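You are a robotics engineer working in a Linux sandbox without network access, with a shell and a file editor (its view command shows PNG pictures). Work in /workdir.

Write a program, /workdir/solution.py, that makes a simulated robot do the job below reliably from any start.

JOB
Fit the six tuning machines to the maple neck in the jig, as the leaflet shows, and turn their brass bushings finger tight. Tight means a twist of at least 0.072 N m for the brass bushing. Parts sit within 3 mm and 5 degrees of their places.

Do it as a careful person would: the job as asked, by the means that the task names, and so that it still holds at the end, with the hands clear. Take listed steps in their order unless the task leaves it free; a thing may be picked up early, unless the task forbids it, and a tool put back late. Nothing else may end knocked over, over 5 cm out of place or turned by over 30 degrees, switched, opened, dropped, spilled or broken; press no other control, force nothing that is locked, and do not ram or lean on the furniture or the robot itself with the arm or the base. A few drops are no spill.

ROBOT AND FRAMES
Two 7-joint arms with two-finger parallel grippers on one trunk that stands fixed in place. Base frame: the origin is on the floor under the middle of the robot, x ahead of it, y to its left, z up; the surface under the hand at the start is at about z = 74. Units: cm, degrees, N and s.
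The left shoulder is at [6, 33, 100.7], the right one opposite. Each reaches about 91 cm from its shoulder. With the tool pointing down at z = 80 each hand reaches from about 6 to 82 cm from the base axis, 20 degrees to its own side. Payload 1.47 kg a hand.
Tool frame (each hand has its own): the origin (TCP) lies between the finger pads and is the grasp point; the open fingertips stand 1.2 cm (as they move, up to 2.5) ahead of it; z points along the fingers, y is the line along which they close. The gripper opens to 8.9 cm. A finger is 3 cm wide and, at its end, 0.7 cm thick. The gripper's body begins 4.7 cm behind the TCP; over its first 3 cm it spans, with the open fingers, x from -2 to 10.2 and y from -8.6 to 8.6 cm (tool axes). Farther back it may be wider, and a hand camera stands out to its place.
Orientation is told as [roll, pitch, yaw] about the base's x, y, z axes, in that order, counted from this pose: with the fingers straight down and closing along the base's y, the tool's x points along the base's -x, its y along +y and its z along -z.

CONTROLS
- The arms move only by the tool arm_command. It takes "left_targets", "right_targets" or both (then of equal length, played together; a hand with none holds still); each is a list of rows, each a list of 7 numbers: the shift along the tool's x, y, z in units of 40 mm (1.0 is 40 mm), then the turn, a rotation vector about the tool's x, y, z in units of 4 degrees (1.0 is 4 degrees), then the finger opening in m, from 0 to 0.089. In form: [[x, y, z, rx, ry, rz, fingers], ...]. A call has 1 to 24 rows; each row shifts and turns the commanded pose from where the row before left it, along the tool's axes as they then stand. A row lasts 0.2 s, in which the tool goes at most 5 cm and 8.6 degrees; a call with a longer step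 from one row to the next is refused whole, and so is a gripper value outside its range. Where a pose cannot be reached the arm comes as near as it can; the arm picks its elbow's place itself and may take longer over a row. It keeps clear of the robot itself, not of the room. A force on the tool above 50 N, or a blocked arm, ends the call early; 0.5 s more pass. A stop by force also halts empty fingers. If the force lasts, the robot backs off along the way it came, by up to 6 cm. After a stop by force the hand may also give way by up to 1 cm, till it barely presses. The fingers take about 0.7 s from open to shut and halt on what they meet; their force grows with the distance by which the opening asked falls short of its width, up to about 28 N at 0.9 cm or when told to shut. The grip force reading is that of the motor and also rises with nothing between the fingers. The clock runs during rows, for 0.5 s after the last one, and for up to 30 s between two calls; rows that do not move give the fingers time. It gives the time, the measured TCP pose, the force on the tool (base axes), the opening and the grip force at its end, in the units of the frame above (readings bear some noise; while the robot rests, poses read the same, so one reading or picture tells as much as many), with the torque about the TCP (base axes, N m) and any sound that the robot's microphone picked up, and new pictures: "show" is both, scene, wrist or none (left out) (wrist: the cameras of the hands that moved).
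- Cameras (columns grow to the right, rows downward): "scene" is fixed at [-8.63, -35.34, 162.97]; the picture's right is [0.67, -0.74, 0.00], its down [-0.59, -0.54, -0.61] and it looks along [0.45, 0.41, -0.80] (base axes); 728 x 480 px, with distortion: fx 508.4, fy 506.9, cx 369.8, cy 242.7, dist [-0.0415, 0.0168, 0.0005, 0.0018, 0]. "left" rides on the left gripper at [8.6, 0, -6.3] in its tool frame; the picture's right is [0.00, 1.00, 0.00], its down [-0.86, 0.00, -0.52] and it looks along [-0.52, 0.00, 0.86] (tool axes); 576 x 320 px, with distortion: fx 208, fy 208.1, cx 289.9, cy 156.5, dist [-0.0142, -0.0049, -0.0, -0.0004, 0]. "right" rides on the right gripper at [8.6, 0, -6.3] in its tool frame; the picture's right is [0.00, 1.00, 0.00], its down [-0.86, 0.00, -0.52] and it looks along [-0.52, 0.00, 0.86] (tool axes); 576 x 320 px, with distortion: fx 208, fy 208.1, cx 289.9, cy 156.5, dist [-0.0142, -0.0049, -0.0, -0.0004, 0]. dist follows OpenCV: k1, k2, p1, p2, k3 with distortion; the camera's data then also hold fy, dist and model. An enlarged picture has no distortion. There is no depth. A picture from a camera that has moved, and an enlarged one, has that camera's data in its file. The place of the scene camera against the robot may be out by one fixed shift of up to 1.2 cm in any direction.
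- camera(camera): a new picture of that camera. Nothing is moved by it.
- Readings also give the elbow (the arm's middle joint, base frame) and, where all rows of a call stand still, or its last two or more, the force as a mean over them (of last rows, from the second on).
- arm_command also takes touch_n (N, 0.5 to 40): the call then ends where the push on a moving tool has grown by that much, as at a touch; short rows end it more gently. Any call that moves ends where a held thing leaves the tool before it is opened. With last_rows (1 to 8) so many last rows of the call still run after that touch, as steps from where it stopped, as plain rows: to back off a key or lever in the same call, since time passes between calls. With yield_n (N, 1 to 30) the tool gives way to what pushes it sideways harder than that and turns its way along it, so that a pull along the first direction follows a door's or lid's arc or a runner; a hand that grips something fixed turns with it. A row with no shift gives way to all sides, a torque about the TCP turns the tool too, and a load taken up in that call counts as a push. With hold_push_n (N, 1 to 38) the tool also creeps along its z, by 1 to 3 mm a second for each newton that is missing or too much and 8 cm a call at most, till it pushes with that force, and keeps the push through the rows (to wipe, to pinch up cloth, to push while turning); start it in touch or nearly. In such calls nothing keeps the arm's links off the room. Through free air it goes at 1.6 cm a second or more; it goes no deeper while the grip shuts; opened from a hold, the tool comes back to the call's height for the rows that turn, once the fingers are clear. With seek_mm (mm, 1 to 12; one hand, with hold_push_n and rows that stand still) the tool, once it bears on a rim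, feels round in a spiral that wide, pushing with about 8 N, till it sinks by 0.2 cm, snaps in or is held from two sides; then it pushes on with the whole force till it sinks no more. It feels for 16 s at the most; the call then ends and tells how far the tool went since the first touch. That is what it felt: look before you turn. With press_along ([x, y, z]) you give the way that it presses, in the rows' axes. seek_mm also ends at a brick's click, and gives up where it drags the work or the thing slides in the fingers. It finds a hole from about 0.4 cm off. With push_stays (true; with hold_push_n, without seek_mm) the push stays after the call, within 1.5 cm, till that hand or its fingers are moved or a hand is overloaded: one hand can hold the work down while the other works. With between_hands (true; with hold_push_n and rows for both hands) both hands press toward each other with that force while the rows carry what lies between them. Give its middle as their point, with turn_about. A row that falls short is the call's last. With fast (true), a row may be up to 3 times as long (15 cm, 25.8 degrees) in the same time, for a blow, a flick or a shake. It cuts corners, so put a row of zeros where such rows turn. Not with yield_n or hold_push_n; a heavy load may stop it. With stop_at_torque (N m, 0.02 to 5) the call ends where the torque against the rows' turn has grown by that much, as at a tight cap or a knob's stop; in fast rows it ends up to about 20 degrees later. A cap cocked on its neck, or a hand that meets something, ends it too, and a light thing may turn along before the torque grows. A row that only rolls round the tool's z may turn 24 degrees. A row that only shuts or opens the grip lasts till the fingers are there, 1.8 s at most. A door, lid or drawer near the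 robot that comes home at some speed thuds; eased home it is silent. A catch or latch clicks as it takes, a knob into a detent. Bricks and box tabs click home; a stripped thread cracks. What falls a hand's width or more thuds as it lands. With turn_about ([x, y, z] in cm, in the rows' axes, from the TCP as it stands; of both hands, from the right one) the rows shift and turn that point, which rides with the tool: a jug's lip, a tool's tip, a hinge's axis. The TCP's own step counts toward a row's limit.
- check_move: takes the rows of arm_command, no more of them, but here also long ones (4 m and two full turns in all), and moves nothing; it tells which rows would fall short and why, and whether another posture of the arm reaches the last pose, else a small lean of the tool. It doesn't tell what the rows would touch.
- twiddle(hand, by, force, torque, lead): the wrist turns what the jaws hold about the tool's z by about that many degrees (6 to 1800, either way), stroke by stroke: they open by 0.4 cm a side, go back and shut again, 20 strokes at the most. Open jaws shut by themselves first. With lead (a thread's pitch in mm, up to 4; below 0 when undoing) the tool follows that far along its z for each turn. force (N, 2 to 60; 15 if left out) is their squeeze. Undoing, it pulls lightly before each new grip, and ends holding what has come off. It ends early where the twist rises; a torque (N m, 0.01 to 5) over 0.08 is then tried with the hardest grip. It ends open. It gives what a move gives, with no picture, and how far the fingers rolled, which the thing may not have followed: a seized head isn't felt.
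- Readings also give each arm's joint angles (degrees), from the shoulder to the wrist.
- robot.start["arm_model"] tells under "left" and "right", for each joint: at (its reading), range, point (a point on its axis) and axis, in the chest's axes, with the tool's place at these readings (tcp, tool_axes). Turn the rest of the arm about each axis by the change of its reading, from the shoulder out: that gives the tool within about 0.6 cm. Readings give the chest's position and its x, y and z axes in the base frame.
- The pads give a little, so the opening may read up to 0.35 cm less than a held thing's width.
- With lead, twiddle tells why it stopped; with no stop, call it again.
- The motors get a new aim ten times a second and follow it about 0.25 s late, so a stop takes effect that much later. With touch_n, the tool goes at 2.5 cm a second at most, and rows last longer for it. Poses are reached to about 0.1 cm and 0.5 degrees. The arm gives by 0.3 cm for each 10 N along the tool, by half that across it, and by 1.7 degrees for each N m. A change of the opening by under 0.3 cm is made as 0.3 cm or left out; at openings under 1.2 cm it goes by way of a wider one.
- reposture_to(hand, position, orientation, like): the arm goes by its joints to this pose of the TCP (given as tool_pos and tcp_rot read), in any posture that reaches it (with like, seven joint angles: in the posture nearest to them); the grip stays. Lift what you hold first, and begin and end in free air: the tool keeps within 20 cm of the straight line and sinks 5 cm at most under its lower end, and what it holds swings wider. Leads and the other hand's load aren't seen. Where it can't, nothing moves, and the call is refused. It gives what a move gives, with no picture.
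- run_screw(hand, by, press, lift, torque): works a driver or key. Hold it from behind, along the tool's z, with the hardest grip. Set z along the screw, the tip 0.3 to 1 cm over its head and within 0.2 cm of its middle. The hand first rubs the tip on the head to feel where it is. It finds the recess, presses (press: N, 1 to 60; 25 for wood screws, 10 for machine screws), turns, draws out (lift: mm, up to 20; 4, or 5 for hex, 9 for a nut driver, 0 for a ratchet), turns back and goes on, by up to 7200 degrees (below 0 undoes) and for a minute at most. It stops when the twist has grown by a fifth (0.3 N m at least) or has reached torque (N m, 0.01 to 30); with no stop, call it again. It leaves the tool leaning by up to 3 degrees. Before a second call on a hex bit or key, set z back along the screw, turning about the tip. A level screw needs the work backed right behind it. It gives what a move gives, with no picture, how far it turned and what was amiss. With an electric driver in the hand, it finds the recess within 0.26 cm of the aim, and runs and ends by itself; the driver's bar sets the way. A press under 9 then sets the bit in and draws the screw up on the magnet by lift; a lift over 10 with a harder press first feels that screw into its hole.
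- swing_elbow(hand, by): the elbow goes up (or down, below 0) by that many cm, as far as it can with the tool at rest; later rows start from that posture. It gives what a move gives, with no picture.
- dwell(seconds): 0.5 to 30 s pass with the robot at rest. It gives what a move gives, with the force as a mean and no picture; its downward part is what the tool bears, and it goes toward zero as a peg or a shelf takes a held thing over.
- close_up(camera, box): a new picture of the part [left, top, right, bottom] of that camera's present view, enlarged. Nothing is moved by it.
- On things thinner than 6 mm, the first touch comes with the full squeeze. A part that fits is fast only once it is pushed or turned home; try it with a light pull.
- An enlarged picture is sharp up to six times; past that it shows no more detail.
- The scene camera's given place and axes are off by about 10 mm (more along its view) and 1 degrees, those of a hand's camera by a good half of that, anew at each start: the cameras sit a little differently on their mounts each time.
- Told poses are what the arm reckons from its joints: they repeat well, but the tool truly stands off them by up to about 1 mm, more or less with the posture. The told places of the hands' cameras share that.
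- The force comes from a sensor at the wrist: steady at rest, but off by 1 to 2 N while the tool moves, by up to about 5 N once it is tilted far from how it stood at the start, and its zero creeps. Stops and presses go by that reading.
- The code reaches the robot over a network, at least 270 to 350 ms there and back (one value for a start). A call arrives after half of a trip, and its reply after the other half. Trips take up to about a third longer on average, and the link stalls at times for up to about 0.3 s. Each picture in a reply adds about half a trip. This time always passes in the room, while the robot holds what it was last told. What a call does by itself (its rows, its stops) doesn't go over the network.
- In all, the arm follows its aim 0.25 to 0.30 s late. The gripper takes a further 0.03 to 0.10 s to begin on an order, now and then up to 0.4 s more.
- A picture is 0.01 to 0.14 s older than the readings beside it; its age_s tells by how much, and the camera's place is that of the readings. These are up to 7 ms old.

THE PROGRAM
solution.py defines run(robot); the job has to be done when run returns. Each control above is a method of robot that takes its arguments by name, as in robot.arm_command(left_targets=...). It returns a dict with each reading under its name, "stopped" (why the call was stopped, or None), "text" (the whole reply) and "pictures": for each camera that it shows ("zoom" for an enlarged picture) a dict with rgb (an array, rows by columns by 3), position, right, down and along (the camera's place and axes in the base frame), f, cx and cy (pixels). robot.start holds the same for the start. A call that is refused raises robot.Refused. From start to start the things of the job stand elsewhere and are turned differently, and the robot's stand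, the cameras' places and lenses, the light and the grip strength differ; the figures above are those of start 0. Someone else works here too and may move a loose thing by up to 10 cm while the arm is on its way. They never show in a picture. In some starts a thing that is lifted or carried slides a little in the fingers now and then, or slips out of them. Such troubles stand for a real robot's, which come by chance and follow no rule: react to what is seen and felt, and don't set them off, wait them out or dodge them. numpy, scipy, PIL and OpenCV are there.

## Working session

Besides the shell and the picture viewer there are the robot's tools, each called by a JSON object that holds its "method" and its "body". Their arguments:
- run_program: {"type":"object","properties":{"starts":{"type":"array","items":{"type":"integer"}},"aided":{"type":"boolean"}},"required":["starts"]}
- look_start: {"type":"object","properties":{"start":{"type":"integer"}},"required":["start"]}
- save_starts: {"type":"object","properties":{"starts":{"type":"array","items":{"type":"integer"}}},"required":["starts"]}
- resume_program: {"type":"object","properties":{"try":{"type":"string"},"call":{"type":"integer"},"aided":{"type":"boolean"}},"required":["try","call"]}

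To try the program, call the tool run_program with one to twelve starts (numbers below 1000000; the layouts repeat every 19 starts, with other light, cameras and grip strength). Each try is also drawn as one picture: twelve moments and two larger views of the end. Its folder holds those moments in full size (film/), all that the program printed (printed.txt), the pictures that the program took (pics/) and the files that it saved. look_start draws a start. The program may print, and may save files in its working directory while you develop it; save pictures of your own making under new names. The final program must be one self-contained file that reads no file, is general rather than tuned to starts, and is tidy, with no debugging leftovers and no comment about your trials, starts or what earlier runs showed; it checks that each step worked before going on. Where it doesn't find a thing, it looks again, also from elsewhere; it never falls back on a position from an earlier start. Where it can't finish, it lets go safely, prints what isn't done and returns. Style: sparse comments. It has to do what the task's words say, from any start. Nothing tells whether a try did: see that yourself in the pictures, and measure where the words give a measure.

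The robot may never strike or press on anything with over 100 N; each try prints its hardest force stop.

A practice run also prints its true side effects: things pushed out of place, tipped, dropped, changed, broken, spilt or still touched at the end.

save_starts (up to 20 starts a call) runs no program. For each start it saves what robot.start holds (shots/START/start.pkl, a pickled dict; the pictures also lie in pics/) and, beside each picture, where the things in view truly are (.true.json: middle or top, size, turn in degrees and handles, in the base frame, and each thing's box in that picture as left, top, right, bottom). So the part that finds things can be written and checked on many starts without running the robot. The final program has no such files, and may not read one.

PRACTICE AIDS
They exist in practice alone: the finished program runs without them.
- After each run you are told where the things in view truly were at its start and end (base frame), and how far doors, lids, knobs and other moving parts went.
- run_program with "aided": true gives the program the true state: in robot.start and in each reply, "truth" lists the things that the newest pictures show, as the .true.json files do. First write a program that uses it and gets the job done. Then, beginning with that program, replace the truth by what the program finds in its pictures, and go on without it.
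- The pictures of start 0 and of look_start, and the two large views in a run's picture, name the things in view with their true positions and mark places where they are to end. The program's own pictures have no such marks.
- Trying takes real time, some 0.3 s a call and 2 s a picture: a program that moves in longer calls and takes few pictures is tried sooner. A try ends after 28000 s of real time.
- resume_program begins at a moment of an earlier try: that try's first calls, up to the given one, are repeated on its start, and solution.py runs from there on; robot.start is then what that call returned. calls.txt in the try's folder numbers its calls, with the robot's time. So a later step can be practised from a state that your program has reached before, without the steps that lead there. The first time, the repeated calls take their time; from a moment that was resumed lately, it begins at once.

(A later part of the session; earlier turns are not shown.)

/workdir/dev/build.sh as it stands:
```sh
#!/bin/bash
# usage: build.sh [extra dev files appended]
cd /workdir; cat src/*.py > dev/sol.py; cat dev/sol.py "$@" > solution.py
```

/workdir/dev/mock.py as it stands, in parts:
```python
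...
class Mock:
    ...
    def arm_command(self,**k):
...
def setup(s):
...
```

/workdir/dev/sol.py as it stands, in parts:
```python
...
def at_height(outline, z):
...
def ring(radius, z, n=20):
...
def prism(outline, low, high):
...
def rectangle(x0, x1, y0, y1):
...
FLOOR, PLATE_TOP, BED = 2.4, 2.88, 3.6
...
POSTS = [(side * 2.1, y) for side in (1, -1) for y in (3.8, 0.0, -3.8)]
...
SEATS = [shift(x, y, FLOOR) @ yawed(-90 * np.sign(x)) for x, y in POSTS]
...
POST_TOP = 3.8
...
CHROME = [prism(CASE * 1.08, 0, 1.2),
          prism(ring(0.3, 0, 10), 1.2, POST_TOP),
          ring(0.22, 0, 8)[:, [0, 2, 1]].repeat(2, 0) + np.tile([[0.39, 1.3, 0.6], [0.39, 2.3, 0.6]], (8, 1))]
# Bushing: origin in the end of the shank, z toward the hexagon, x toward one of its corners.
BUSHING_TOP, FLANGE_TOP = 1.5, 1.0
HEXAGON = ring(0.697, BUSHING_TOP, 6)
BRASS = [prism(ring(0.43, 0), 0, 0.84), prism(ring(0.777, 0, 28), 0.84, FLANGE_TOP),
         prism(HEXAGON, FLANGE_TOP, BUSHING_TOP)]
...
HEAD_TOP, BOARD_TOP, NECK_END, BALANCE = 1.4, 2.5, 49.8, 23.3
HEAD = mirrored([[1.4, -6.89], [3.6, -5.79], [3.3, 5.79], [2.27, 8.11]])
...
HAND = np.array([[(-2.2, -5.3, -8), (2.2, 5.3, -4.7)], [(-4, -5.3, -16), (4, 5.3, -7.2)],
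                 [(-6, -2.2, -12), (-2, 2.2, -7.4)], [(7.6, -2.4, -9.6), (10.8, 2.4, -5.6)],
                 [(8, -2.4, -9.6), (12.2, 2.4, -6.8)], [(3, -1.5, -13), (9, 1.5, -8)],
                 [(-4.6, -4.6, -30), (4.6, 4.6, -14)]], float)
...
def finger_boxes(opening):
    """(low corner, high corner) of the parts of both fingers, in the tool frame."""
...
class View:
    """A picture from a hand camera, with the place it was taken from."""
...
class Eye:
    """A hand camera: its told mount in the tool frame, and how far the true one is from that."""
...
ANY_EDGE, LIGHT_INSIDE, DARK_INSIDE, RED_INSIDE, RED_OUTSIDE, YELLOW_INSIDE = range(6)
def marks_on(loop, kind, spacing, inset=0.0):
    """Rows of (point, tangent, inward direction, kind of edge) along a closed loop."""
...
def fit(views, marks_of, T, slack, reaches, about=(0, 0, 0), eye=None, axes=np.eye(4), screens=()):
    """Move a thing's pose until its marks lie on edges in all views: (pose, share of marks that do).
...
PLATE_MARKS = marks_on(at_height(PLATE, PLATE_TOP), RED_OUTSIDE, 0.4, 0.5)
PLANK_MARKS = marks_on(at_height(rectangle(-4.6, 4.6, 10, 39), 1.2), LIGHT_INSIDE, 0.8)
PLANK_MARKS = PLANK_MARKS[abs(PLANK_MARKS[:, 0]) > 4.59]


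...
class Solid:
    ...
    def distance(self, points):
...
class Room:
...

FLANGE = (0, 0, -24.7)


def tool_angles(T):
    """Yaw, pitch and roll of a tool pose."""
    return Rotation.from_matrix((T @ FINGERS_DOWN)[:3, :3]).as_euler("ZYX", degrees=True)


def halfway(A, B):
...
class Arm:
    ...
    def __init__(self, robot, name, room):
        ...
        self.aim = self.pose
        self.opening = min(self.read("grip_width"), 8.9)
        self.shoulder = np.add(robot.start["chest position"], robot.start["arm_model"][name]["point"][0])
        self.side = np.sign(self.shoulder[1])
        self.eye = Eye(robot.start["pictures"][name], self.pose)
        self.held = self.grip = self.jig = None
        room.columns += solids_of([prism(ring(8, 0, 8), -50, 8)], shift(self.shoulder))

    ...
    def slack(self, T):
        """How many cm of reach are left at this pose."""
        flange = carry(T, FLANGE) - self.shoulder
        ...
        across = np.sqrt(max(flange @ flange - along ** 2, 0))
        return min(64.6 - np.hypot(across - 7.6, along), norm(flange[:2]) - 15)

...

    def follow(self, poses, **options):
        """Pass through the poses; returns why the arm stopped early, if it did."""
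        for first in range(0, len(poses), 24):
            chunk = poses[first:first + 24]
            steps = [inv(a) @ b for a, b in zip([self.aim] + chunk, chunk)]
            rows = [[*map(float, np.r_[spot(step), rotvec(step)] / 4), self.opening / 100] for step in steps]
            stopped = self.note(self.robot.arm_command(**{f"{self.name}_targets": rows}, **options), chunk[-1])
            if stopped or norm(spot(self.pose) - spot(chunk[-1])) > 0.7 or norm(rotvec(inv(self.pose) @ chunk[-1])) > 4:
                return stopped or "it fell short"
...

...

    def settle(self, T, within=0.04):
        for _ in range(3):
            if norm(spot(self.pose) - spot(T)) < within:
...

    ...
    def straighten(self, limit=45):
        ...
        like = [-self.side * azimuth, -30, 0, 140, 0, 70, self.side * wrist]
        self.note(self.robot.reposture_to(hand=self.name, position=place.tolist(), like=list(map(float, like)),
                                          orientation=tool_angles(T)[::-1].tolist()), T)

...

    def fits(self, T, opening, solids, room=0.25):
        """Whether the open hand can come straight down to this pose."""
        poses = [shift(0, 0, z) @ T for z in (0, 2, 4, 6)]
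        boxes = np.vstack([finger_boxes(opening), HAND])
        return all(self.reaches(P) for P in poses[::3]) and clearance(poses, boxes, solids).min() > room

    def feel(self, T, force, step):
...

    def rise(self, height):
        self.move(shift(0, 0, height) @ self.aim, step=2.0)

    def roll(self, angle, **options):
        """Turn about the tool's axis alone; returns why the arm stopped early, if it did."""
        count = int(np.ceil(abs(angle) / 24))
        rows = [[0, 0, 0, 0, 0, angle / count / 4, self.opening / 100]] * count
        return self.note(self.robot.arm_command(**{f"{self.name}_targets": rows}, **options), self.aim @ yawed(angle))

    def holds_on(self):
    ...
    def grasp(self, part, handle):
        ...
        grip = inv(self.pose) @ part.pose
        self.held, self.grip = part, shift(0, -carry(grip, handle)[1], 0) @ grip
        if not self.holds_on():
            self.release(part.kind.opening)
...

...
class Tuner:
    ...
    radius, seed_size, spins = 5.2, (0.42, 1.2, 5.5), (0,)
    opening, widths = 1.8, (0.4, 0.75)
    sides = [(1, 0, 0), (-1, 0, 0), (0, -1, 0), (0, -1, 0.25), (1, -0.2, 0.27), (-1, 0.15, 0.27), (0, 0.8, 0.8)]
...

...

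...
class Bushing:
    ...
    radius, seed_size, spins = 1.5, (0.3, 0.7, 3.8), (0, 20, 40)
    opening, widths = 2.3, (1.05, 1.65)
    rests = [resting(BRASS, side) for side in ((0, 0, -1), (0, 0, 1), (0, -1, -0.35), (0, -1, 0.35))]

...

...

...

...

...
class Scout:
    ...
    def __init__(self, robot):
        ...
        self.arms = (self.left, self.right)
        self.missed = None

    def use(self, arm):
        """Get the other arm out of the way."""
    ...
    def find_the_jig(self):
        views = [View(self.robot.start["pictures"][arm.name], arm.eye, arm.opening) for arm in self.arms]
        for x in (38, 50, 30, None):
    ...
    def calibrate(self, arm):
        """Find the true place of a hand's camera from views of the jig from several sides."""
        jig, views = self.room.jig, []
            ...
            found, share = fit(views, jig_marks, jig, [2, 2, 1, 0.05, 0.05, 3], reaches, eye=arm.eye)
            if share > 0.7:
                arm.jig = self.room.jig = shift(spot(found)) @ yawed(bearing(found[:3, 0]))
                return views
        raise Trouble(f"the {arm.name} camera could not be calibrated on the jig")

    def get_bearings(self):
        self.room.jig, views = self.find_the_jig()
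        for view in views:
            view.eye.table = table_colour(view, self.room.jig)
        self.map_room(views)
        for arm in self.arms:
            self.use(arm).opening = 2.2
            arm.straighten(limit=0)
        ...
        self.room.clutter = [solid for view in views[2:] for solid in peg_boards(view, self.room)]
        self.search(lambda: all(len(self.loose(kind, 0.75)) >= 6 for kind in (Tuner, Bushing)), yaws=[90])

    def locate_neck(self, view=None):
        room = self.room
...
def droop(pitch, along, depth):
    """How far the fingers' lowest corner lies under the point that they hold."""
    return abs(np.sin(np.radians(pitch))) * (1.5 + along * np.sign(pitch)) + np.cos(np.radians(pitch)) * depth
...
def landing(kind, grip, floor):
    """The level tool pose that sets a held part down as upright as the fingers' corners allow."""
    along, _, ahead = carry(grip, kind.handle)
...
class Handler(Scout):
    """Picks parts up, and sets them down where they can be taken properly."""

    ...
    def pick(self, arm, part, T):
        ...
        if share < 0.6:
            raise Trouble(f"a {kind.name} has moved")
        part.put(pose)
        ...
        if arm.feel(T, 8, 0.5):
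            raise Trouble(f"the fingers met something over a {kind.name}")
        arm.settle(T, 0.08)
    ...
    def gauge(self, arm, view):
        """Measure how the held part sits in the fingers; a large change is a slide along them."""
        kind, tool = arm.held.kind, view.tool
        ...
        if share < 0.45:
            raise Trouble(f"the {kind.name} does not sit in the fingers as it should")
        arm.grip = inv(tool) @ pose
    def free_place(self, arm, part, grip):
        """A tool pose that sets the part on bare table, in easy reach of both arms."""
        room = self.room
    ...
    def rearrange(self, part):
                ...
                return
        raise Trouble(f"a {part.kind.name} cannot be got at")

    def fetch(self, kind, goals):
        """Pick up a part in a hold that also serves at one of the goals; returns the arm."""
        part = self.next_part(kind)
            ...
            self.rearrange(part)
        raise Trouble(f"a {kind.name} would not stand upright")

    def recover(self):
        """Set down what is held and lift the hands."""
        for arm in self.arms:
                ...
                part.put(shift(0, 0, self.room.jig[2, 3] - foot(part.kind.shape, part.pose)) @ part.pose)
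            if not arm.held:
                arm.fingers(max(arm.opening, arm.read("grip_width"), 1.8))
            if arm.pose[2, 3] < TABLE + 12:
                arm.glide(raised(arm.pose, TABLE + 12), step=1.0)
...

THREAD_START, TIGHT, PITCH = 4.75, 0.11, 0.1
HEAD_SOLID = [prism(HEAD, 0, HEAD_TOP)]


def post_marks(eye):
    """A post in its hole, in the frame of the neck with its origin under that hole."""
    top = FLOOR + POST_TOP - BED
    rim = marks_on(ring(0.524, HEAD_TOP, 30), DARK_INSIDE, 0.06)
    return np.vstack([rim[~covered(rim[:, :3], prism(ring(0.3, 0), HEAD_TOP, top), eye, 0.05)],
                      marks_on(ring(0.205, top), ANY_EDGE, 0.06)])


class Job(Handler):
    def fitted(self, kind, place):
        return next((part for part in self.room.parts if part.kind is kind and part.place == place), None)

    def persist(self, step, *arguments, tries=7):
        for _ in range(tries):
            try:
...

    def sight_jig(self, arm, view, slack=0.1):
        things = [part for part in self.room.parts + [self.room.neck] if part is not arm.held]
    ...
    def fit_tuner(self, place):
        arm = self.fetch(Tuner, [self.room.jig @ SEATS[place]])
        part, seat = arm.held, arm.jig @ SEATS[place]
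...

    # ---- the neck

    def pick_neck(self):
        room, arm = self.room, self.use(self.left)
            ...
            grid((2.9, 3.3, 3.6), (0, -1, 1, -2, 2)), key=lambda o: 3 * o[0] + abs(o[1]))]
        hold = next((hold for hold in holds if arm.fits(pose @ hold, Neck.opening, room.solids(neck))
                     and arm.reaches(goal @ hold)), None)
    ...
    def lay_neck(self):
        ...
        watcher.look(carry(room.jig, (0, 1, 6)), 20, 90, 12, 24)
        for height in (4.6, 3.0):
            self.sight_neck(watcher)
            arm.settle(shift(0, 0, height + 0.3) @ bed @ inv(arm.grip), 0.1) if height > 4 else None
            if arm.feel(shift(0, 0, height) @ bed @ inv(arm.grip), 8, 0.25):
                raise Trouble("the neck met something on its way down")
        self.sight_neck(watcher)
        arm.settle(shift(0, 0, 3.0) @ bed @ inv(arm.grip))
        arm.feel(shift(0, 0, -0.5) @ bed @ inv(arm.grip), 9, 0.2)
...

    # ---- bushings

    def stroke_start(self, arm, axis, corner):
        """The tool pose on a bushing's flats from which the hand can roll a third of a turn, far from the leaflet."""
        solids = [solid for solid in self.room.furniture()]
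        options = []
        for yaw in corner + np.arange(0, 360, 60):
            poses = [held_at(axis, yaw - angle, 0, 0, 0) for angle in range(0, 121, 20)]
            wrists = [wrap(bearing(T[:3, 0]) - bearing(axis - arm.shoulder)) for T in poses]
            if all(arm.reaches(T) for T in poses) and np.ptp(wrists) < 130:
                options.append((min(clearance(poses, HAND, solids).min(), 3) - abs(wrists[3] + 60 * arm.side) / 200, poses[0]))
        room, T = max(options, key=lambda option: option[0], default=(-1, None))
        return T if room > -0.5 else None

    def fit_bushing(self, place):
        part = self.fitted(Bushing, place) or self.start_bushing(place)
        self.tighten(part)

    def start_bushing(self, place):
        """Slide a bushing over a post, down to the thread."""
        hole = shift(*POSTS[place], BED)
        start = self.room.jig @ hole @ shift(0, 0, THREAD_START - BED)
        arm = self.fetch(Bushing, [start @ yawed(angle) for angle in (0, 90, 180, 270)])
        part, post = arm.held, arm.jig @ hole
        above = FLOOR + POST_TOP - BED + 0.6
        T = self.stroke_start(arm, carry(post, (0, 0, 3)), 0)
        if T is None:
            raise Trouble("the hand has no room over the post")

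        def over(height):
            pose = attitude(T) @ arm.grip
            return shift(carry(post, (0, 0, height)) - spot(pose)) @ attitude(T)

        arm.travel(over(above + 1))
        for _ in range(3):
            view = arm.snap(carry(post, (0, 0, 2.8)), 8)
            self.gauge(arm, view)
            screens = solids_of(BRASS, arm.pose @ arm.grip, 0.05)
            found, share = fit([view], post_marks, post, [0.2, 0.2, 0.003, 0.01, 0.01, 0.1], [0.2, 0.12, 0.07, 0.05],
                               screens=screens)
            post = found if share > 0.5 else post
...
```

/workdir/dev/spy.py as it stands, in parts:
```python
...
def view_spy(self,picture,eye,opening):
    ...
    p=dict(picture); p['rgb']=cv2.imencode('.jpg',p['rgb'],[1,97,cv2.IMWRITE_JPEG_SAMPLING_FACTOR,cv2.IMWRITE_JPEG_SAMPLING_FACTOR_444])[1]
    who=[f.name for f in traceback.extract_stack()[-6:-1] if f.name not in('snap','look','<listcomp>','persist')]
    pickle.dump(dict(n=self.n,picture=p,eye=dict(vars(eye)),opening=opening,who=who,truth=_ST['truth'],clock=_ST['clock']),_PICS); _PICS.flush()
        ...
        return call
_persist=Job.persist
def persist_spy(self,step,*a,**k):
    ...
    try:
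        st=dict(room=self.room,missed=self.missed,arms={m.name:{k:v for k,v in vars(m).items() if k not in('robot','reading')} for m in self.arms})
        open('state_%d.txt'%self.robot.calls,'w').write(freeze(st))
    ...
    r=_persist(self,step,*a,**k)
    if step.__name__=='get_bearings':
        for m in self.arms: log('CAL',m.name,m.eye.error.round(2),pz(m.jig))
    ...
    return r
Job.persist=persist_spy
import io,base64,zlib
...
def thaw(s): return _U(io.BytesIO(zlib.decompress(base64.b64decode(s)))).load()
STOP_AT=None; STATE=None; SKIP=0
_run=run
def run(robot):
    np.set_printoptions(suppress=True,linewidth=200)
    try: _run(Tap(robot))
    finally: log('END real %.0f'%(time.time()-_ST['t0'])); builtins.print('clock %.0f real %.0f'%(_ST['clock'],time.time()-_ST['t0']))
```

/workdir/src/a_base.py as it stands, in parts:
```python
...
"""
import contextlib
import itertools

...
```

```bash
cd /workdir; python3 - <<'E'
import re
def sub(path, old, new, count=1):
    s=open(path).read(); assert s.count(old)>=1, (path, old); open(path,'w').write(s.replace(old,new,count))
A='src/f_arm.py'
sub(A,'''        return min(64.6 - np.hypot(across - 7.6, along), norm(flange[:2]) - 15)''',
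'''        stretch = np.hypot(across - 7.6, along)
        return min(64.6 - stretch, stretch - 13.8, norm(flange[:2]) - 15)''')
sub(A,'''        """How many cm of reach are left at this pose."""''','''        """How many cm of reach are left at this pose, outward or inward."""''')
sub(A,'''    def follow(self, poses, **options):
        """Pass through the poses; returns why the arm stopped early, if it did."""
        for first in range(0, len(poses), 24):
            chunk = poses[first:first + 24]
            steps = [inv(a) @ b for a, b in zip([self.aim] + chunk, chunk)]
            rows = [[*map(float, np.r_[spot(step), rotvec(step)] / 4), self.opening / 100] for step in steps]
            stopped = self.note(self.robot.arm_command(**{f"{self.name}_targets": rows}, **options), chunk[-1])
''','''    def send(self, poses, **options):
        steps = [inv(a) @ b for a, b in zip([self.aim] + poses, poses)]
        rows = [[*map(float, np.r_[spot(step), rotvec(step)].round(5) / 4), self.opening / 100] for step in steps]
        return self.note(self.robot.arm_command(**{f"{self.name}_targets": rows}, **options), poses[-1])

    def follow(self, poses, **options):
        """Pass through the poses; returns why the arm stopped early, if it did."""
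        for first in range(0, len(poses), 24):
            chunk = poses[first:first + 24]
            stopped = self.send(chunk, **options)
''')
sub(A,'''    def settle(self, T, within=0.04):
        for _ in range(3):''','''    def settle(self, T, within=0.045):
        for _ in range(3):''')
sub(A,'''        self.note(self.robot.reposture_to(hand=self.name, position=place.tolist(), like=list(map(float, like)),
                                          orientation=tool_angles(T)[::-1].tolist()), T)''',
'''        with contextlib.suppress(self.robot.Refused):
            self.note(self.robot.reposture_to(hand=self.name, position=place.tolist(), like=list(map(float, like)),
                                              orientation=tool_angles(T)[::-1].tolist()), T)''')
sub(A,'''    def fits(self, T, opening, solids, room=0.25):
        """Whether the open hand can come straight down to this pose."""
        poses = [shift(0, 0, z) @ T for z in (0, 2, 4, 6)]
        boxes = np.vstack([finger_boxes(opening), HAND])
        return all(self.reaches(P) for P in poses[::3]) and clearance(poses, boxes, solids).min() > room
''','''    def leeway(self, poses, opening, solids):
        """For each pose, the room around the open hand as it comes straight down; below 0 if out of reach."""
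        poses, boxes = np.array(poses), np.vstack([finger_boxes(opening), HAND])
        rooms = np.min([clearance(shift(0, 0, z) @ poses, boxes, solids) for z in (0, 2, 4, 6)], 0)
        reached = [room > 0 and self.reaches(T) and self.reaches(shift(0, 0, 6) @ T) for room, T in zip(rooms, poses)]
        return np.where(reached, rooms, -1.0)

    def fits(self, poses, opening, solids):
        return self.leeway(poses, opening, solids).max() > 0.25
''')
sub(A,'''    def rise(self, height):
        self.move(shift(0, 0, height) @ self.aim, step=2.0)

    def roll(self, angle, **options):
        """Turn about the tool's axis alone; returns why the arm stopped early, if it did."""
        count = int(np.ceil(abs(angle) / 24))
        rows = [[0, 0, 0, 0, 0, angle / count / 4, self.opening / 100]] * count
        return self.note(self.robot.arm_command(**{f"{self.name}_targets": rows}, **options), self.aim @ yawed(angle))
''','''    def touch(self, T, doubt):
        """The height of a surface that the fingertips meet within that distance of this pose."""
        self.move(shift(0, 0, doubt) @ T, step=1.5)
        if not self.feel(shift(0, 0, -doubt) @ T, 3, 0.12):
            raise Trouble(f"the {self.name} hand feels nothing where it should")
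        return self.pose[2, 3] - TIP

    def rise(self, height):
        self.move(shift(0, 0, height) @ self.aim, step=2.0)

    def roll(self, opening, angle, pace=23.5, then=(), **options):
        """Set the fingers, then turn about the tool's axis alone; returns why the arm stopped early, if it did."""
        self.opening = opening
        angles = np.linspace(0, angle, int(abs(angle) / pace) + 2)
        return self.send([self.aim @ yawed(a) for a in angles] + list(then), **options)
''')
sub(A,'''FLANGE = (0, 0, -24.7)
''','''FLANGE = (0, 0, -24.7)
TIP = 2.48


def held_at(point, yaw, pitch=0.0, along=0.0, depth=0.0):
    """The tool pose that has the point between its pads, that far along them and from their tips."""
    return tool_pose(point, yaw, pitch) @ shift(-along, 0, depth - TIP)
''')
sub(A,'''        self.eye = Eye(robot.start["pictures"][name], self.pose)
''','''        self.eye = Eye(robot.start["pictures"][name], self.pose)
        self.first_view = View(robot.start["pictures"][name], self.eye, self.opening)
''')
sub(A,'''        self.held, self.grip = part, shift(0, -carry(grip, handle)[1], 0) @ grip
''','''        self.held, self.grip, self.origin = part, shift(0, -carry(grip, handle)[1], 0) @ grip, self.pose
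''')
sub(A,"self.held = self.grip = self.jig = None","self.held = self.grip = self.origin = self.jig = None")

S='src/j_scout.py'
sub(S,'''        views = [View(self.robot.start["pictures"][arm.name], arm.eye, arm.opening) for arm in self.arms]''','''        views = [arm.first_view for arm in self.arms]''')
sub(S,'''        """Find the true place of a hand's camera from views of the jig from several sides."""''','''        """Find the true place of a hand's camera from views of the jig from several sides, and a touch on it."""''')
sub(S,'''            if share > 0.7:
                arm.jig = self.room.jig = shift(spot(found)) @ yawed(bearing(found[:3, 0]))
                return views
        raise Trouble(f"the {arm.name} camera could not be calibrated on the jig")
''','''            if share > 0.7:
                break
        else:
            raise Trouble(f"the {arm.name} camera could not be calibrated on the jig")
        T = held_at(carry(found, (0, 0, PLATE_TOP)), tool_angles(arm.aim)[0])
        if arm.reaches(T):
            arm.travel(shift(0, 0, 1.5) @ T)
            found = raised(found, arm.touch(T, 0.7) - PLATE_TOP)
            arm.rise(3)
            found, _ = fit(views, jig_marks, found, [1, 1, 0.001, 0.05, 0.05, 1], [0.4, 0.25, 0.15, 0.1], eye=arm.eye)
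        arm.jig = self.room.jig = shift(spot(found)) @ yawed(bearing(found[:3, 0]))
''')
sub(S,'''        self.missed = None

    def use''','''        self.missed, self.ready = None, False

    def use''')
sub(S,'''        self.search(lambda: all(len(self.loose(kind, 0.75)) >= 6 for kind in (Tuner, Bushing)), yaws=[90])
''','''        self.search(lambda: all(len(self.loose(kind, 0.75)) >= 6 for kind in (Tuner, Bushing)), yaws=[90])
        self.ready = True
''')
sub('src/d_jig.py','''PLANK_MARKS = marks_on(at_height(rectangle(-4.6, 4.6, 10, 39), 1.2), LIGHT_INSIDE, 0.8)
PLANK_MARKS = PLANK_MARKS[abs(PLANK_MARKS[:, 0]) > 4.59]
''','')
sub('src/g_parts.py','opening, widths = 1.8, (0.4, 0.75)','opening, widths = 1.8, (0.4, 1.0)')
sub('src/g_parts.py','opening, widths = 2.3, (1.05, 1.65)','opening, widths = 2.3, (0.7, 1.85)')
E
cat > src/k_handle.py <<'E'
# ---------------------------------------------------------------- picking up and setting down

ALONG = (0, -0.5, 0.5, -0.95, 0.95)


def droop(pitch, along, depth):
    """How far the fingers' lowest corner lies under the point that they hold."""
    return abs(np.sin(np.radians(pitch))) * (1.5 + along * np.sign(pitch)) + np.cos(np.radians(pitch)) * depth


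def fitting_holds(part):
    """(cost, tool pose) of holds on an upright part that leave it in the camera's view."""
    if part.kind is Bushing:
        return [(40 * abs(along), part.pose @ held_at(Bushing.handle, yaw, 0, along, 0.5))
                for yaw, along in grid(np.arange(0, 360, 7.5), ALONG)]
    return [(abs(wrap(yaw, 180)) / 3 + abs(pitch), part.pose @ held_at(Tuner.handle, yaw, pitch, 0, 0.8))
            for yaw, pitch in grid(np.arange(-195, 16, 15), (0, 15, -15, 30, -25, 40))]


def landing(kind, grip, floor):
    """The level tool pose that sets a held part down as upright as the fingers' corners allow."""
    along, _, ahead = carry(grip, kind.handle)
    poses = []
    for pitch in range(-34, 57, 2):
        T = tool_pose((0, 0, 0), 0, pitch)
        T = shift(0, 0, floor - foot(kind.shape, T @ grip)) @ T
        if carry(T @ grip, kind.handle)[2] - floor - droop(pitch, along, TIP - ahead) > 0.1:
            poses.append(T)
    return min(poses, key=lambda T: tilt(T @ grip), default=None)


def righting_holds(part):
    """(cost, tool pose) of holds for setting a part down elsewhere; the more upright, the cheaper."""
    kind, handle = part.kind, carry(part.pose, part.kind.handle)
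    lean, height = bearing(part.pose[:3, 2]), handle[2] - foot(kind.shape, part.pose)
    level = min(tilt(part.pose), 180 - tilt(part.pose)) < 6
    states = np.array([tilt(rest) for rest in kind.rests] + [999])
    holds = []
    for yaw, pitch, along, depth in grid((lean, lean + 180), (-30, -20, -10, 0, 10, 20, 30, 40, 48, 55), ALONG, (0.35, 0.7)):
        grip = inv(held_at(handle, yaw, pitch, along, depth)) @ part.pose
        down = landing(kind, grip, 0) if height - droop(pitch, along, depth) > 0.1 else None
        if down is not None:
            result = tilt(down @ grip)
            state = states[states > result - 16].min()
            cost = 2 * state + max(result - state, 0) + abs(pitch) / 8 + 4 * abs(along) - 4 * depth
            holds += [(cost, held_at(handle, yaw + extra, pitch, along, depth))
                      for extra in (np.arange(0, 360, 10) if level else [0])]
    if kind is Bushing:
        holds += [(500 + 40 * abs(along), held_at(handle, yaw, 0, along, height - 0.2))
                  for yaw, along in grid(np.arange(0, 360, 7.5), ALONG + (-1.2, 1.2))]
    return holds


class Handler(Scout):
    """Picks parts up, and sets them down where they can be taken properly."""

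    def best_hold(self, part, holds, least, serves):
        """The arm and the tool pose of the cheapest hold that has room around it and serves its purpose."""
        own = [part.solids[k] for k in (0, 1, 3)] if part.kind is Tuner else []
        solids, poses = self.room.solids(part) + own, [T for _, T in holds]
        options = []
        for rank, arm in enumerate(self.arms_for(part.middle)):
            clear = arm.leeway(poses, part.kind.opening, self.room.table())
            rooms = arm.leeway(poses, part.kind.opening, solids)
            options += [(cost + 25 * rank + 150 * max(0.5 - room, 0) + abs(arm.wrist(T) - arm.wrist(arm.aim)) / 40, arm, T)
                        for (cost, T), room, above in zip(holds, rooms, clear) if room > least and above > 0.2]
        return next(((arm, T) for _, arm, T in sorted(options, key=lambda option: option[0])[:150]
                     if serves(arm, inv(T) @ part.pose)), None)

    def pick(self, part, arm, T):
        kind, hold = part.kind, inv(part.pose) @ T
        arm.opening = kind.opening
        self.use(arm).travel(shift(0, 0, 3) @ T)
        view = arm.snap(part.middle, 12)
        pose, share = fit([view], kind.marks, part.pose, [0.3, 0.3, 0.003, 0.01, 0.01, 5], [0.3, 0.2, 0.1, 0.06],
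                          kind.middle)
        if share < 0.6:
            raise Trouble(f"a {kind.name} has moved")
        part.put(pose)
        T = pose @ hold
        arm.move(shift(0, 0, 2.3) @ T)
        if arm.feel(T, 8, 0.5):
            raise Trouble(f"the fingers met something over a {kind.name}")
        arm.settle(T, 0.08)
        arm.grasp(part, kind.handle)
        arm.rise(3)

    def gauge(self, arm, view):
        """Measure how the held part sits in the fingers; a large change is a slide along them."""
        kind, tool = arm.held.kind, view.tool
        expected = tool @ arm.grip
        pose, share = fit([view], kind.marks, expected, [0.2, 0.1, 0.004, 0.3, 1.0, 4], [0.25, 0.15, 0.1, 0.06],
                          kind.middle, axes=tool)
        if share < 0.6 or norm(carry(pose, kind.middle) - carry(expected, kind.middle)) > 0.22:
            for drop in (0.2, 0.6, 1.0):
                other, better = fit([view], kind.marks, shift(0, 0, -drop) @ expected, [0.1, 0.1, 0.5, 0.5, 8, 8],
                                    [0.5, 0.3, 0.2, 0.1, 0.06], kind.middle, axes=tool)
                if better > share - 0.02:
                    pose, share = other, better
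        if share < 0.45:
            raise Trouble(f"the {kind.name} does not sit in the fingers as it should")
        arm.grip = inv(tool) @ pose

    def free_place(self, arm, part, grip):
        """A tool pose that sets the part on bare table, in easy reach of both arms."""
        room = self.room
        down = landing(part.kind, grip, arm.jig[2, 3])
        if down is None:
            return None
        down = shift(-carry(down @ grip, part.kind.middle) * (1, 1, 0)) @ down
        solids, wish = room.solids(part), np.array([min(room.jig[0, 3] - 8, 46), room.jig[1, 3] - 14, TABLE])
        points = carry(room.jig, grid(np.arange(-30, 20, 2.5), np.arange(-45, 45, 2.5), [0.5]))
        free = room.on_table(points, 6) & (np.min([solid.distance(points) for solid in solids], 0) > 4.5)
        for point in sorted(points[free], key=lambda point: norm(point - wish))[:40]:
            poses = [shift(point * (1, 1, 0)) @ yawed(bearing(point - arm.shoulder) + 180 + angle) @ down
                     for angle in (60, -60, 30, -30, 90, -90, 0, 120, -120)]
            good = arm.leeway(poses, part.kind.opening, solids + room.table()) > 0.2
            if good.any():
                return poses[good.argmax()]
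        return None

    def set_down(self, arm):
        """Put the held thing on a free place, or else back where it was picked up."""
        part = arm.held
        T = None if part.kind is Neck else self.free_place(arm, part, arm.grip)
        T = arm.origin if T is None else T
        arm.travel(shift(0, 0, 2) @ T, step=2.5 if part.kind is Neck else 4.0)
        arm.feel(shift(0, 0, -0.25) @ T, 8 if part.kind is Neck else 3, 0.2)
        arm.release(part.kind.opening)
        arm.rise(4)

    def rearrange(self, part):
        """Set a part down again, more upright or easier to get at."""
        hold = self.best_hold(part, righting_holds(part), 0.05,
                              lambda arm, grip: self.free_place(arm, part, grip) is not None)
        if hold is None:
            part.failures += 2
            raise Trouble(f"a {part.kind.name} cannot be got at")
        self.pick(part, *hold)
        self.set_down(hold[0])

    def fetch(self, kind, goals):
        """Pick up a part in a hold that also serves at one of the goals; returns the arm."""
        part = self.next_part(kind)
        part.failures += 1
        for _ in range(6):
            self.inspect(part)
            solids = self.room.solids(part)
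            hold = tilt(part.pose) < 25 and self.best_hold(
                part, fitting_holds(part), 0.2, lambda arm, grip: arm.fits(goals @ inv(grip), kind.opening, solids))
            if hold:
                self.pick(part, *hold)
                return hold[0]
            self.rearrange(part)
        raise Trouble(f"a {kind.name} would not stand upright")

    def recover(self):
        """Set down what is held and lift the hands."""
        for arm in self.arms:
            if arm.held and not arm.holds_on():
                part = arm.held
                arm.release(part.kind.opening)
                part.put(shift(0, 0, self.room.jig[2, 3] - foot(part.kind.shape, part.pose)) @ part.pose)
            if arm.pose[2, 3] < TABLE + 11:
                if not arm.held:
                    arm.fingers(max(arm.opening, arm.read("grip_width"), Bushing.opening))
                arm.glide(raised(arm.pose, TABLE + 11.5), step=1.0)
            if arm.held:
                self.set_down(arm)


E
python3 - <<'E'
s=open('/workdir/src/l_job.py').read()
a=s.index("    # ---- bushings")
s=s[:a]+'''    # ---- bushings

    def fit_bushing(self, place):
        self.tighten(self.fitted(Bushing, place) or self.start_bushing(place))
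        self.tight.add(place)

    def start_bushing(self, place):
        """Slide a bushing over a post, down to the thread."""
        hole, spins = shift(*POSTS[place], BED), np.array([yawed(angle) for angle in range(0, 360, 15)])
        arm = self.fetch(Bushing, self.room.jig @ hole @ shift(0, 0, THREAD_START + 0.4) @ spins)
        part, post = arm.held, arm.jig @ hole
        poses = post @ shift(0, 0, THREAD_START + 0.4) @ spins @ inv(arm.grip)
        rooms = arm.leeway(poses, Bushing.opening, self.room.solids(part))
        spin = spins[np.argmax([min(room, 0.4) - abs(arm.wrist(T) - arm.wrist(arm.aim)) / 1000
                                for room, T in zip(rooms, poses)])]

        def over(height):
            return post @ shift(0, 0, height) @ spin @ inv(arm.grip)

        arm.travel(over(POST_END + 1.6))
        for _ in range(3):
            view = arm.snap(carry(post, (0, 0, POST_END)), 8)
            self.gauge(arm, view)
            screens = solids_of(BRASS, arm.pose @ arm.grip, 0.05)
            found, share = fit([view], post_marks, post, [0.2, 0.2, 0.003, 0.01, 0.01, 0.1], [0.2, 0.12, 0.07, 0.05],
                               screens=screens)
            post = found if share > 0.5 else post
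            arm.settle(over(POST_END + 0.35))
            arm.feel(over(THREAD_START - 0.3), 4, 0.16)
            if (inv(post) @ arm.pose @ arm.grip)[2, 3] < POST_END - 0.8:
                break
            arm.move(over(POST_END + 1.6), step=1.0)
        else:
            raise Trouble("the bushing does not go over the post")
        arm.release(Bushing.opening)
        part.put(post @ shift(0, 0, THREAD_START) @ spin)
        part.place = place
        arm.rise(3)
        return part

    def sight_bushing(self, arm, part):
        """Look at a bushing on its post; returns how far its flange is above the neck."""
        view = arm.snap(part.middle, 8)
        head = arm.jig[2, 3] + BED + HEAD_TOP
        post = solids_of(CHROME[1:2], shift(part.pose[0, 3], part.pose[1, 3], arm.jig[2, 3] + FLOOR))[0]

        def marks(eye):
            rows = Bushing.marks(eye)
            return rows[(rows[:, 2] > 0.83) & ~post.hides(carry(part.pose, rows[:, :3]), spot(view.camera), 0.03)]

        pose, share = max((fit([view], marks, part.pose @ yawed(spin), [0.02, 0.02, 0.5, 0.5, 0.5, 15],
                               [0.35, 0.2, 0.1, 0.06], Bushing.middle) for spin in Bushing.spins), key=lambda f: f[1])
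        if share < 0.5:
            self.forget(part)
            raise Trouble("the bushing is not on its post")
        part.put(pose)
        return pose[2, 3] + FLANGE_FOOT - head

    def sweep(self, arm, axis):
        """The longest run of tool yaws, from high to low, through which the hand can roll about a post."""
        yaws = bearing(axis - arm.shoulder) + 180 + np.arange(135, -136, -15)
        free = arm.leeway([held_at(axis, yaw) for yaw in yaws], Bushing.opening, self.room.furniture()) > 0.3
        labels, _ = ndimage.label(free)
        return yaws[free & (labels == np.bincount(labels, free).argmax())]

    def tighten(self, part):
        """Run a bushing down by its hexagon, stroke by stroke, and twist it tight."""
        arms = [arm for arm in self.arms if len(self.sweep(arm, part.middle)) > 9]
        if not arms:
            raise Stuck("no hand can turn a bushing there")
        arm = min(arms, key=lambda arm: norm(spot(arm.pose) - part.middle))
        yaws, (x, y, _) = self.sweep(arm, part.middle), spot(part.pose)
        head = arm.jig[2, 3] + BED + HEAD_TOP

        def yaw():
            return yaws.mean() + wrap(tool_angles(arm.aim)[0] - yaws.mean())

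        arm.opening = Bushing.opening
        self.use(arm).travel(held_at((x, y, head + 3.2), np.clip(yaw(), yaws[-1], yaws[0])))
        gap, corner = self.sight_bushing(arm, part), bearing(part.pose[:3, 0])
        head = arm.touch(held_at((x, y, head), yaw()), 0.5)
        arm.rise(0.5)
        for _ in range(4000 // int(np.ptp(yaws) - 60)):
            start = yaws[0] - (yaws[0] - corner) % 60
            T = held_at((x, y, head + max(gap, 0) + FLANGE_TOP - FLANGE_FOOT + 0.06), start)
            if arm.roll(Bushing.opening, yaw() - start, then=[T]):
                raise Trouble("the open fingers met something beside the bushing")
            idle = arm.read("wrist_torque")[2]
            stopped = arm.roll(0.6, start - yaws[-1] - 25, stop_at_torque=0.07)
            width, corner = arm.read("grip_width"), yaw()
            if not FLATS - 0.15 < width < FLATS + 0.25:
                gap += 0.08 * np.sign(width - FLATS)
            elif stopped and self.twist_home(arm, idle):
                break
            else:
                gap, corner = gap - PITCH * (start - yaw()) / 360, yaw()
        else:
            raise Trouble("the bushing does not come tight")
        arm.fingers(Bushing.opening)
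        part.put(shift(x, y, head - FLANGE_FOOT) @ yawed(yaw()))
        arm.rise(3)
        if self.sight_bushing(arm, part) > 0.25:
            raise Trouble("the bushing is not down on the neck")

    def twist_home(self, arm, idle):
        """Turn on slowly with the full grip; returns whether the bushing bears the twist with the hand at rest."""
        for _ in range(4):
            twist = abs(arm.read("wrist_torque")[2] - idle)
            stopped = arm.roll(0, 30, pace=2.5, stop_at_torque=max(TWIST + 0.015 - twist, 0.02))
            if abs(arm.read("wrist_torque")[2] - idle) > TWIST - 0.005:
                return True
            if not stopped or abs(arm.wrist(arm.aim)) > 145:
                break
        return False

    def to_do(self):
        """The steps that are left, in the leaflet's order: (name, method, arguments)."""
        places = range(len(POSTS))
        steps = [] if self.ready else [("finding the things", self.get_bearings)]
        steps += [(f"tuning machine {k + 1}", self.fit_tuner, k) for k in places if not self.fitted(Tuner, k)]
        steps += [] if self.ready and self.room.neck.place is not None else [("the neck", self.lay_neck)]
        return steps + [(f"bushing {k + 1}", self.fit_bushing, k) for k in places if k not in self.tight]

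    def attempt(self, step, *arguments):
        try:
            step(*arguments)
        except (Trouble, self.robot.Refused) as trouble:
            print(f"{trouble}; trying again")
            for _ in range(2):
                with contextlib.suppress(Trouble, self.robot.Refused):
                    self.recover()


def run(robot):
    job, tries = Job(robot), collections.Counter()
    try:
        while job.to_do():
            name, *step = job.to_do()[0]
            tries[name] += 1
            if tries[name] > 10:
                raise Stuck(f"{name} failed again and again")
            job.attempt(*step)
    except Stuck as reason:
        print(f"{reason}; not done: {', '.join(step[0] for step in job.to_do())}")
    for arm in job.arms:
        with contextlib.suppress(Trouble, robot.Refused):
            arm.park()
'''
def sub(old,new):
    global s
    assert old in s, old
    s=s.replace(old,new)
sub('''THREAD_START, TIGHT, PITCH = 4.75, 0.11, 0.1
HEAD_SOLID = [prism(HEAD, 0, HEAD_TOP)]
''','''# Heights over the neck's underside: of the posts' ends, and of a bushing where its thread takes.
POST_END, THREAD_START = FLOOR + POST_TOP - BED, 1.15
TWIST = 0.10  # N m: the 0.072 asked for, with a margin for the sensor
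''')
sub('''    top = FLOOR + POST_TOP - BED
''','')
sub("HEAD_TOP, top), eye","HEAD_TOP, POST_END), eye")
sub("ring(0.205, top)","ring(0.205, POST_END)")
a=s.index("    def persist("); b=s.index("    def sight_jig")
s=s[:a]+s[b:]
sub('''class Job(Handler):
''','''class Job(Handler):
    def __init__(self, robot):
        super().__init__(robot)
        self.tight = set()

''')
sub("arm = self.fetch(Tuner, [self.room.jig @ SEATS[place]])","arm = self.fetch(Tuner, self.room.jig @ SEATS[place][None])")
sub("if arm.fits(pose @ hold, Neck.opening","if arm.fits([pose @ hold], Neck.opening")
sub('''        if not arm.held:
            self.pick_neck()
''','''        self.check_tuners()
        self.pick_neck()
''')
sub('''        for height in (4.6, 3.0):
            self.sight_neck(watcher)
            arm.settle(shift(0, 0, height + 0.3) @ bed @ inv(arm.grip), 0.1) if height > 4 else None
            if arm.feel(shift(0, 0, height) @ bed @ inv(arm.grip), 8, 0.25):
                raise Trouble("the neck met something on its way down")
''','''        self.sight_neck(watcher)
        arm.settle(shift(0, 0, 4.6) @ bed @ inv(arm.grip), 0.1)
        self.sight_neck(watcher)
        if arm.feel(shift(0, 0, 3.0) @ bed @ inv(arm.grip), 8, 0.25):
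            raise Trouble("the neck met something on its way down")
''')
sub('''    # ---- the neck

''','''    def check_tuners(self):
        arm = self.use(self.right)
        view = arm.look(carry(arm.jig, (0, 0, PLATE_TOP)), 18, 90, 0, 20)
        for place in range(len(POSTS)):
            part = self.fitted(Tuner, place)
            if not (self.seated(arm, view, place) or self.seated(arm, arm.look(part.middle, 17, 0, 0, 13), place)):
                part.place, part.failures = None, -2
                raise Trouble("a tuning machine has come out of its pocket")

    # ---- the neck

''')
open('/workdir/src/l_job.py','w').write(s)
def sub2(path, old, new):
    t=open(path).read(); assert old in t,(path,old); open(path,'w').write(t.replace(old,new))
sub2('/workdir/src/b_shapes.py','BUSHING_TOP, FLANGE_TOP = 1.5, 1.0','FLANGE_FOOT, FLANGE_TOP, BUSHING_TOP, FLATS, PITCH = 0.84, 1.0, 1.5, 1.2, 0.1')
sub2('/workdir/src/b_shapes.py','prism(ring(0.43, 0), 0, 0.84), prism(ring(0.777, 0, 28), 0.84, FLANGE_TOP)','prism(ring(0.43, 0), 0, FLANGE_FOOT), prism(ring(0.777, 0, 28), FLANGE_FOOT, FLANGE_TOP)')
sub2('/workdir/src/a_base.py','import contextlib\n','import collections\nimport contextlib\n')
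t=open('/workdir/dev/spy.py').read()
t=t.replace("_persist=Job.persist","_persist=Job.attempt").replace("Job.persist=persist_spy","Job.attempt=persist_spy").replace("'persist')]","'attempt')]")
t=t.replace("st=dict(room=self.room,missed=self.missed,arms={m.name:{k:v for k,v in vars(m).items() if k not in('robot','reading')} for m in self.arms})","st=dict(room=self.room,missed=self.missed,ready=self.ready,tight=self.tight,arms={m.name:{k:v for k,v in vars(m).items() if k not in('robot','reading','first_view')} for m in self.arms})")
t=t.replace("    if step.__name__=='get_bearings':","    if step.__name__=='get_bearings' and self.ready:")
t=t.replace("STOP_AT=None; STATE=None; SKIP=0","""STOP_AT=None; STATE=None
_init=Job.__init__
def init_spy(self,robot):
    if STATE is None: return _init(self,robot)
    st=thaw(STATE); self.robot=robot; self.room,self.missed,self.ready,self.tight=st['room'],st['missed'],st['ready'],st['tight']
    for n,v in st['arms'].items():
        a=Arm.__new__(Arm); vars(a).update(v); a.robot=robot; a.reading=robot.start
        if n+'_tool_pos' not in robot.start: a.reading=robot.dwell(seconds=0.5)
        setattr(self,n,a)
    self.arms=(self.left,self.right)
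Job.__init__=init_spy""")
open('/workdir/dev/spy.py','w').write(t)
E
dev/build.sh dev/spy.py; cd dev; python3 -c "import sol"; python3 -m pyflakes sol.py 2>&1 | head
```

```text
python3.13: No module named pyflakes
```

```bash
cd /workdir; cat > dev/ed.py <<'E'
def sub(path, old, new):
    path='/workdir/src/'+path if not path.startswith('/') else path
    s=open(path).read(); assert s.count(old)==1, (path, s.count(old), old); open(path,'w').write(s.replace(old,new))
E
cd dev; python3 - <<'E'
from ed import sub
J='l_job.py'; K='k_handle.py'
sub(J,'''        self.use(arm).travel(held_at((x, y, head + 3.2), np.clip(yaw(), yaws[-1], yaws[0])))
        gap, corner = self.sight_bushing(arm, part), bearing(part.pose[:3, 0])
        head = arm.touch(held_at((x, y, head), yaw()), 0.5)
        arm.rise(0.5)
        for _ in range(4000 // int(np.ptp(yaws) - 60)):
            start = yaws[0] - (yaws[0] - corner) % 60
            T = held_at((x, y, head + max(gap, 0) + FLANGE_TOP - FLANGE_FOOT + 0.06), start)
''','''        for side in (np.clip(yaw(), yaws[-1], yaws[0]), yaws[1], yaws[-2]):
            self.use(arm).travel(held_at((x, y, head + 3.2), side))
            gap = self.sight_bushing(arm, part)
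            if gap is not None:
                break
        else:
            self.forget(part)
            raise Trouble("the bushing is not on its post")
        head, corner = arm.touch(held_at((x, y, head), side), 0.5), bearing(part.pose[:3, 0])
        arm.rise(0.5)
        for _ in range(4000 // int(np.ptp(yaws) - 60)):
            start = yaws[0] - (yaws[0] - corner) % 60
            T = held_at((x, y, head + gap + FLANGE_TOP - FLANGE_FOOT + 0.06), start)
''')
sub(J,'''            width, corner = arm.read("grip_width"), yaw()
            if not FLATS - 0.15 < width < FLATS + 0.25:
                gap += 0.08 * np.sign(width - FLATS)
            elif stopped and self.twist_home(arm, idle):
                break
            else:
                gap, corner = gap - PITCH * (start - yaw()) / 360, yaw()
''','''            gap, width = max(gap - PITCH * (start - yaw()) / 360, 0), arm.read("grip_width")
            if not FLATS - 0.15 < width < FLATS + 0.25:
                gap += 0.08 * np.sign(width - FLATS)
            elif stopped and self.twist_home(arm, idle):
                break
            corner = yaw()
''')
sub(J,'''        if self.sight_bushing(arm, part) > 0.25:
''','''        gap = self.sight_bushing(arm, part)
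        if gap is None or gap > 0.25:
''')
sub(J,'''        if share < 0.5:
            self.forget(part)
            raise Trouble("the bushing is not on its post")
''','''        if share < 0.5:
            return None
''')
sub(J,'''returns how far its flange is above the neck."""''','''returns how far its flange is above the neck, if it is there."""''')
sub(J,'''        arm = self.use(self.right)
        view =''','''        arm = self.use(self.right)
        arm.opening = 8.0
        view =''')
sub(J,'''        self.check_tuners()
''','''        if room.neck.pose[2, 3] < room.jig[2, 3] + 1:
            self.check_tuners()
''')
sub(J,'''            for _ in range(2):
                with contextlib.suppress(Trouble, self.robot.Refused):
                    self.recover()''','''            for right_here in (False, True):
                with contextlib.suppress(Trouble, self.robot.Refused):
                    self.recover(right_here)''')
sub(K,'''    def set_down(self, arm):
        """Put the held thing on a free place, or else back where it was picked up."""
        part = arm.held
        T = None if part.kind is Neck else self.free_place(arm, part, arm.grip)
        T = arm.origin if T is None else T
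        arm.travel(shift(0, 0, 2) @ T, step=2.5 if part.kind is Neck else 4.0)
''','''    def set_down(self, arm, right_here=False):
        """Put the held thing on a free place, or else back where it was picked up."""
        part = arm.held
        if right_here:
            T = shift(0, 0, arm.jig[2, 3] - foot(part.kind.shape, arm.pose @ arm.grip)) @ arm.pose
        else:
            T = None if part.kind is Neck else self.free_place(arm, part, arm.grip)
            T = arm.origin if T is None else T
            self.use(arm).travel(shift(0, 0, 2) @ T, step=2.5 if part.kind is Neck else 4.0)
''')
sub(K,"    def recover(self):","    def recover(self, right_here):")
sub(K,"                self.set_down(arm)\n\n","                self.set_down(arm, right_here)\n\n")
sub(K,"np.arange(0, 360, 10) if level","np.arange(0, 180, 10) if level")
sub(K,'''        solids, poses = self.room.solids(part) + own, [T for _, T in holds]
''','''        solids = [solid for solid in self.room.solids(part) if solid.distance(part.middle) < 35] + own
        poses = [T for _, T in holds]
''')
E
cd ..; dev/build.sh dev/spy.py; cd dev; cat > t8.py <<'E'
import sys; sys.path.insert(0,'/workdir/dev')
from mock import *
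import time
exec(open('/workdir/dev/spy.py').read().split('import io,base64,zlib')[1].split('STOP_AT=None')[0].join(['import io,base64,zlib','']))
m,job=setup(8)
st=thaw(open('/workdir/runs/017_start8/state_229.txt').read())
job.room=st['room']
for a in job.arms: a.room=job.room; a.jig=job.room.jig
for p in job.loose(Bushing):
    t=time.time(); solids=job.room.solids(p)
    goals=job.room.jig@shift(*POSTS[0],BED)@shift(0,0,THREAD_START+0.4)@np.array([yawed(a) for a in range(0,360,15)])
    h=job.best_hold(p,fitting_holds(p),0.2,lambda arm,grip:arm.fits(goals@inv(grip),2.3,solids))
    print(p.middle.round(1), h and (h[0].name,spot(h[1]).round(2),tool_angles(h[1]).round()),time.time()-t)
p=job.loose(Bushing)[0]
for k in range(4):
  for kind in (Bushing,Tuner):
   for rest in kind.rests[k::4]:
    p=Part(kind,shift(40,-20,74.2)@yawed(30)@rest)
    t=time.time(); h=job.best_hold(p,righting_holds(p),0.05,lambda arm,grip:job.free_place(arm,p,grip) is not None)
    if h:
        g=inv(h[1])@p.pose; D=job.free_place(h[0],p,g)
        print(kind.name,'%.0f'%tilt(p.pose),h[0].name,tool_angles(h[1]).round(),carry(g,kind.handle).round(2),'->',tool_angles(D).round(),'%.0f'%tilt(D@g),'%.1f s'%(time.time()-t))
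    else: print(kind.name,tilt(p.pose),None)
print(job.sweep(job.right,carry(job.room.jig,(2.1,3.8,5.5))))
E
python3 t8.py
```

```text
[ 48.2 -17.   75.2] ('right', array([ 48.23, -16.99,  77.14]), array([-15.,   0.,  -0.])) 0.3969459533691406
[ 44.5 -14.   75.2] ('right', array([ 44.53, -13.99,  77.14]), array([-8.,  0., -0.])) 0.4010634422302246
[ 50.5 -10.2  75.2] ('right', array([ 50.55, -10.15,  77.14]), array([-8.,  0., -0.])) 0.41729044914245605
[43.3 -4.1 75.2] ('right', array([43.28, -4.09, 77.14]), array([0., 0., 0.])) 0.38943982124328613
[53.7 -5.1 75.2] ('right', array([53.74, -5.05, 77.14]), array([-8.,  0., -0.])) 0.3871114253997803
[40.   7.5 75.2] ('right', array([39.1 ,  7.5 , 77.14]), array([0., 0., 0.])) 0.3705577850341797
bushing 0 right [-10.   0.   0.] [-0.    0.    1.78] -> [-84.   0.   0.] 0 2.4 s
tuning machine 0 right [-10.   0.   0.] [-0.    0.    1.78] -> [-84.   0.   0.] 0 6.3 s
tuning machine 104 right [-60.   0.   0.] [0.95 0.   2.13] -> [156. -34.   0.] 70 0.1 s
bushing 180 right [-10.   0.   0.] [-0.95 -0.    2.13] -> [-84.  56.   0.] 124 0.9 s
tuning machine 90 right [-150.  -30.    0.] [-0.5   0.    2.13] -> [-84.  56.   0.] 4 0.6 s
tuning machine 105 right [-161.    0.    0.] [-0.95  0.    2.13] -> [-84.  56.   0.] 49 0.1 s
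bushing 71 right [-60.  55.   0.] [-0.95  0.    2.13] -> [-84. -10.  -0.] 6 0.6 s
tuning machine 90 left [ 30. -20.   0.] [-0.    0.    2.13] -> [-159.   56.    0.] 14 0.3 s
tuning machine 105 right [-159.    0.    0.] [0.95 0.   2.13] -> [156. -34.   0.] 71 0.1 s
bushing 109 right [-60.  40.   0.] [-0.95  0.    2.13] -> [-84.  -8.   0.] 61 0.7 s
tuning machine 90 right [-60.  55.   0.] [-0.95 -0.    2.13] -> [156. -34.   0.] 1 0.3 s
tuning machine 134.99999999997135 None
[363.36285113 348.36285113 333.36285113 318.36285113 303.36285113
 288.36285113 273.36285113 258.36285113 243.36285113 228.36285113
 213.36285113 198.36285113 183.36285113 168.36285113 153.36285113
 138.36285113 123.36285113 108.36285113  93.36285113]
```

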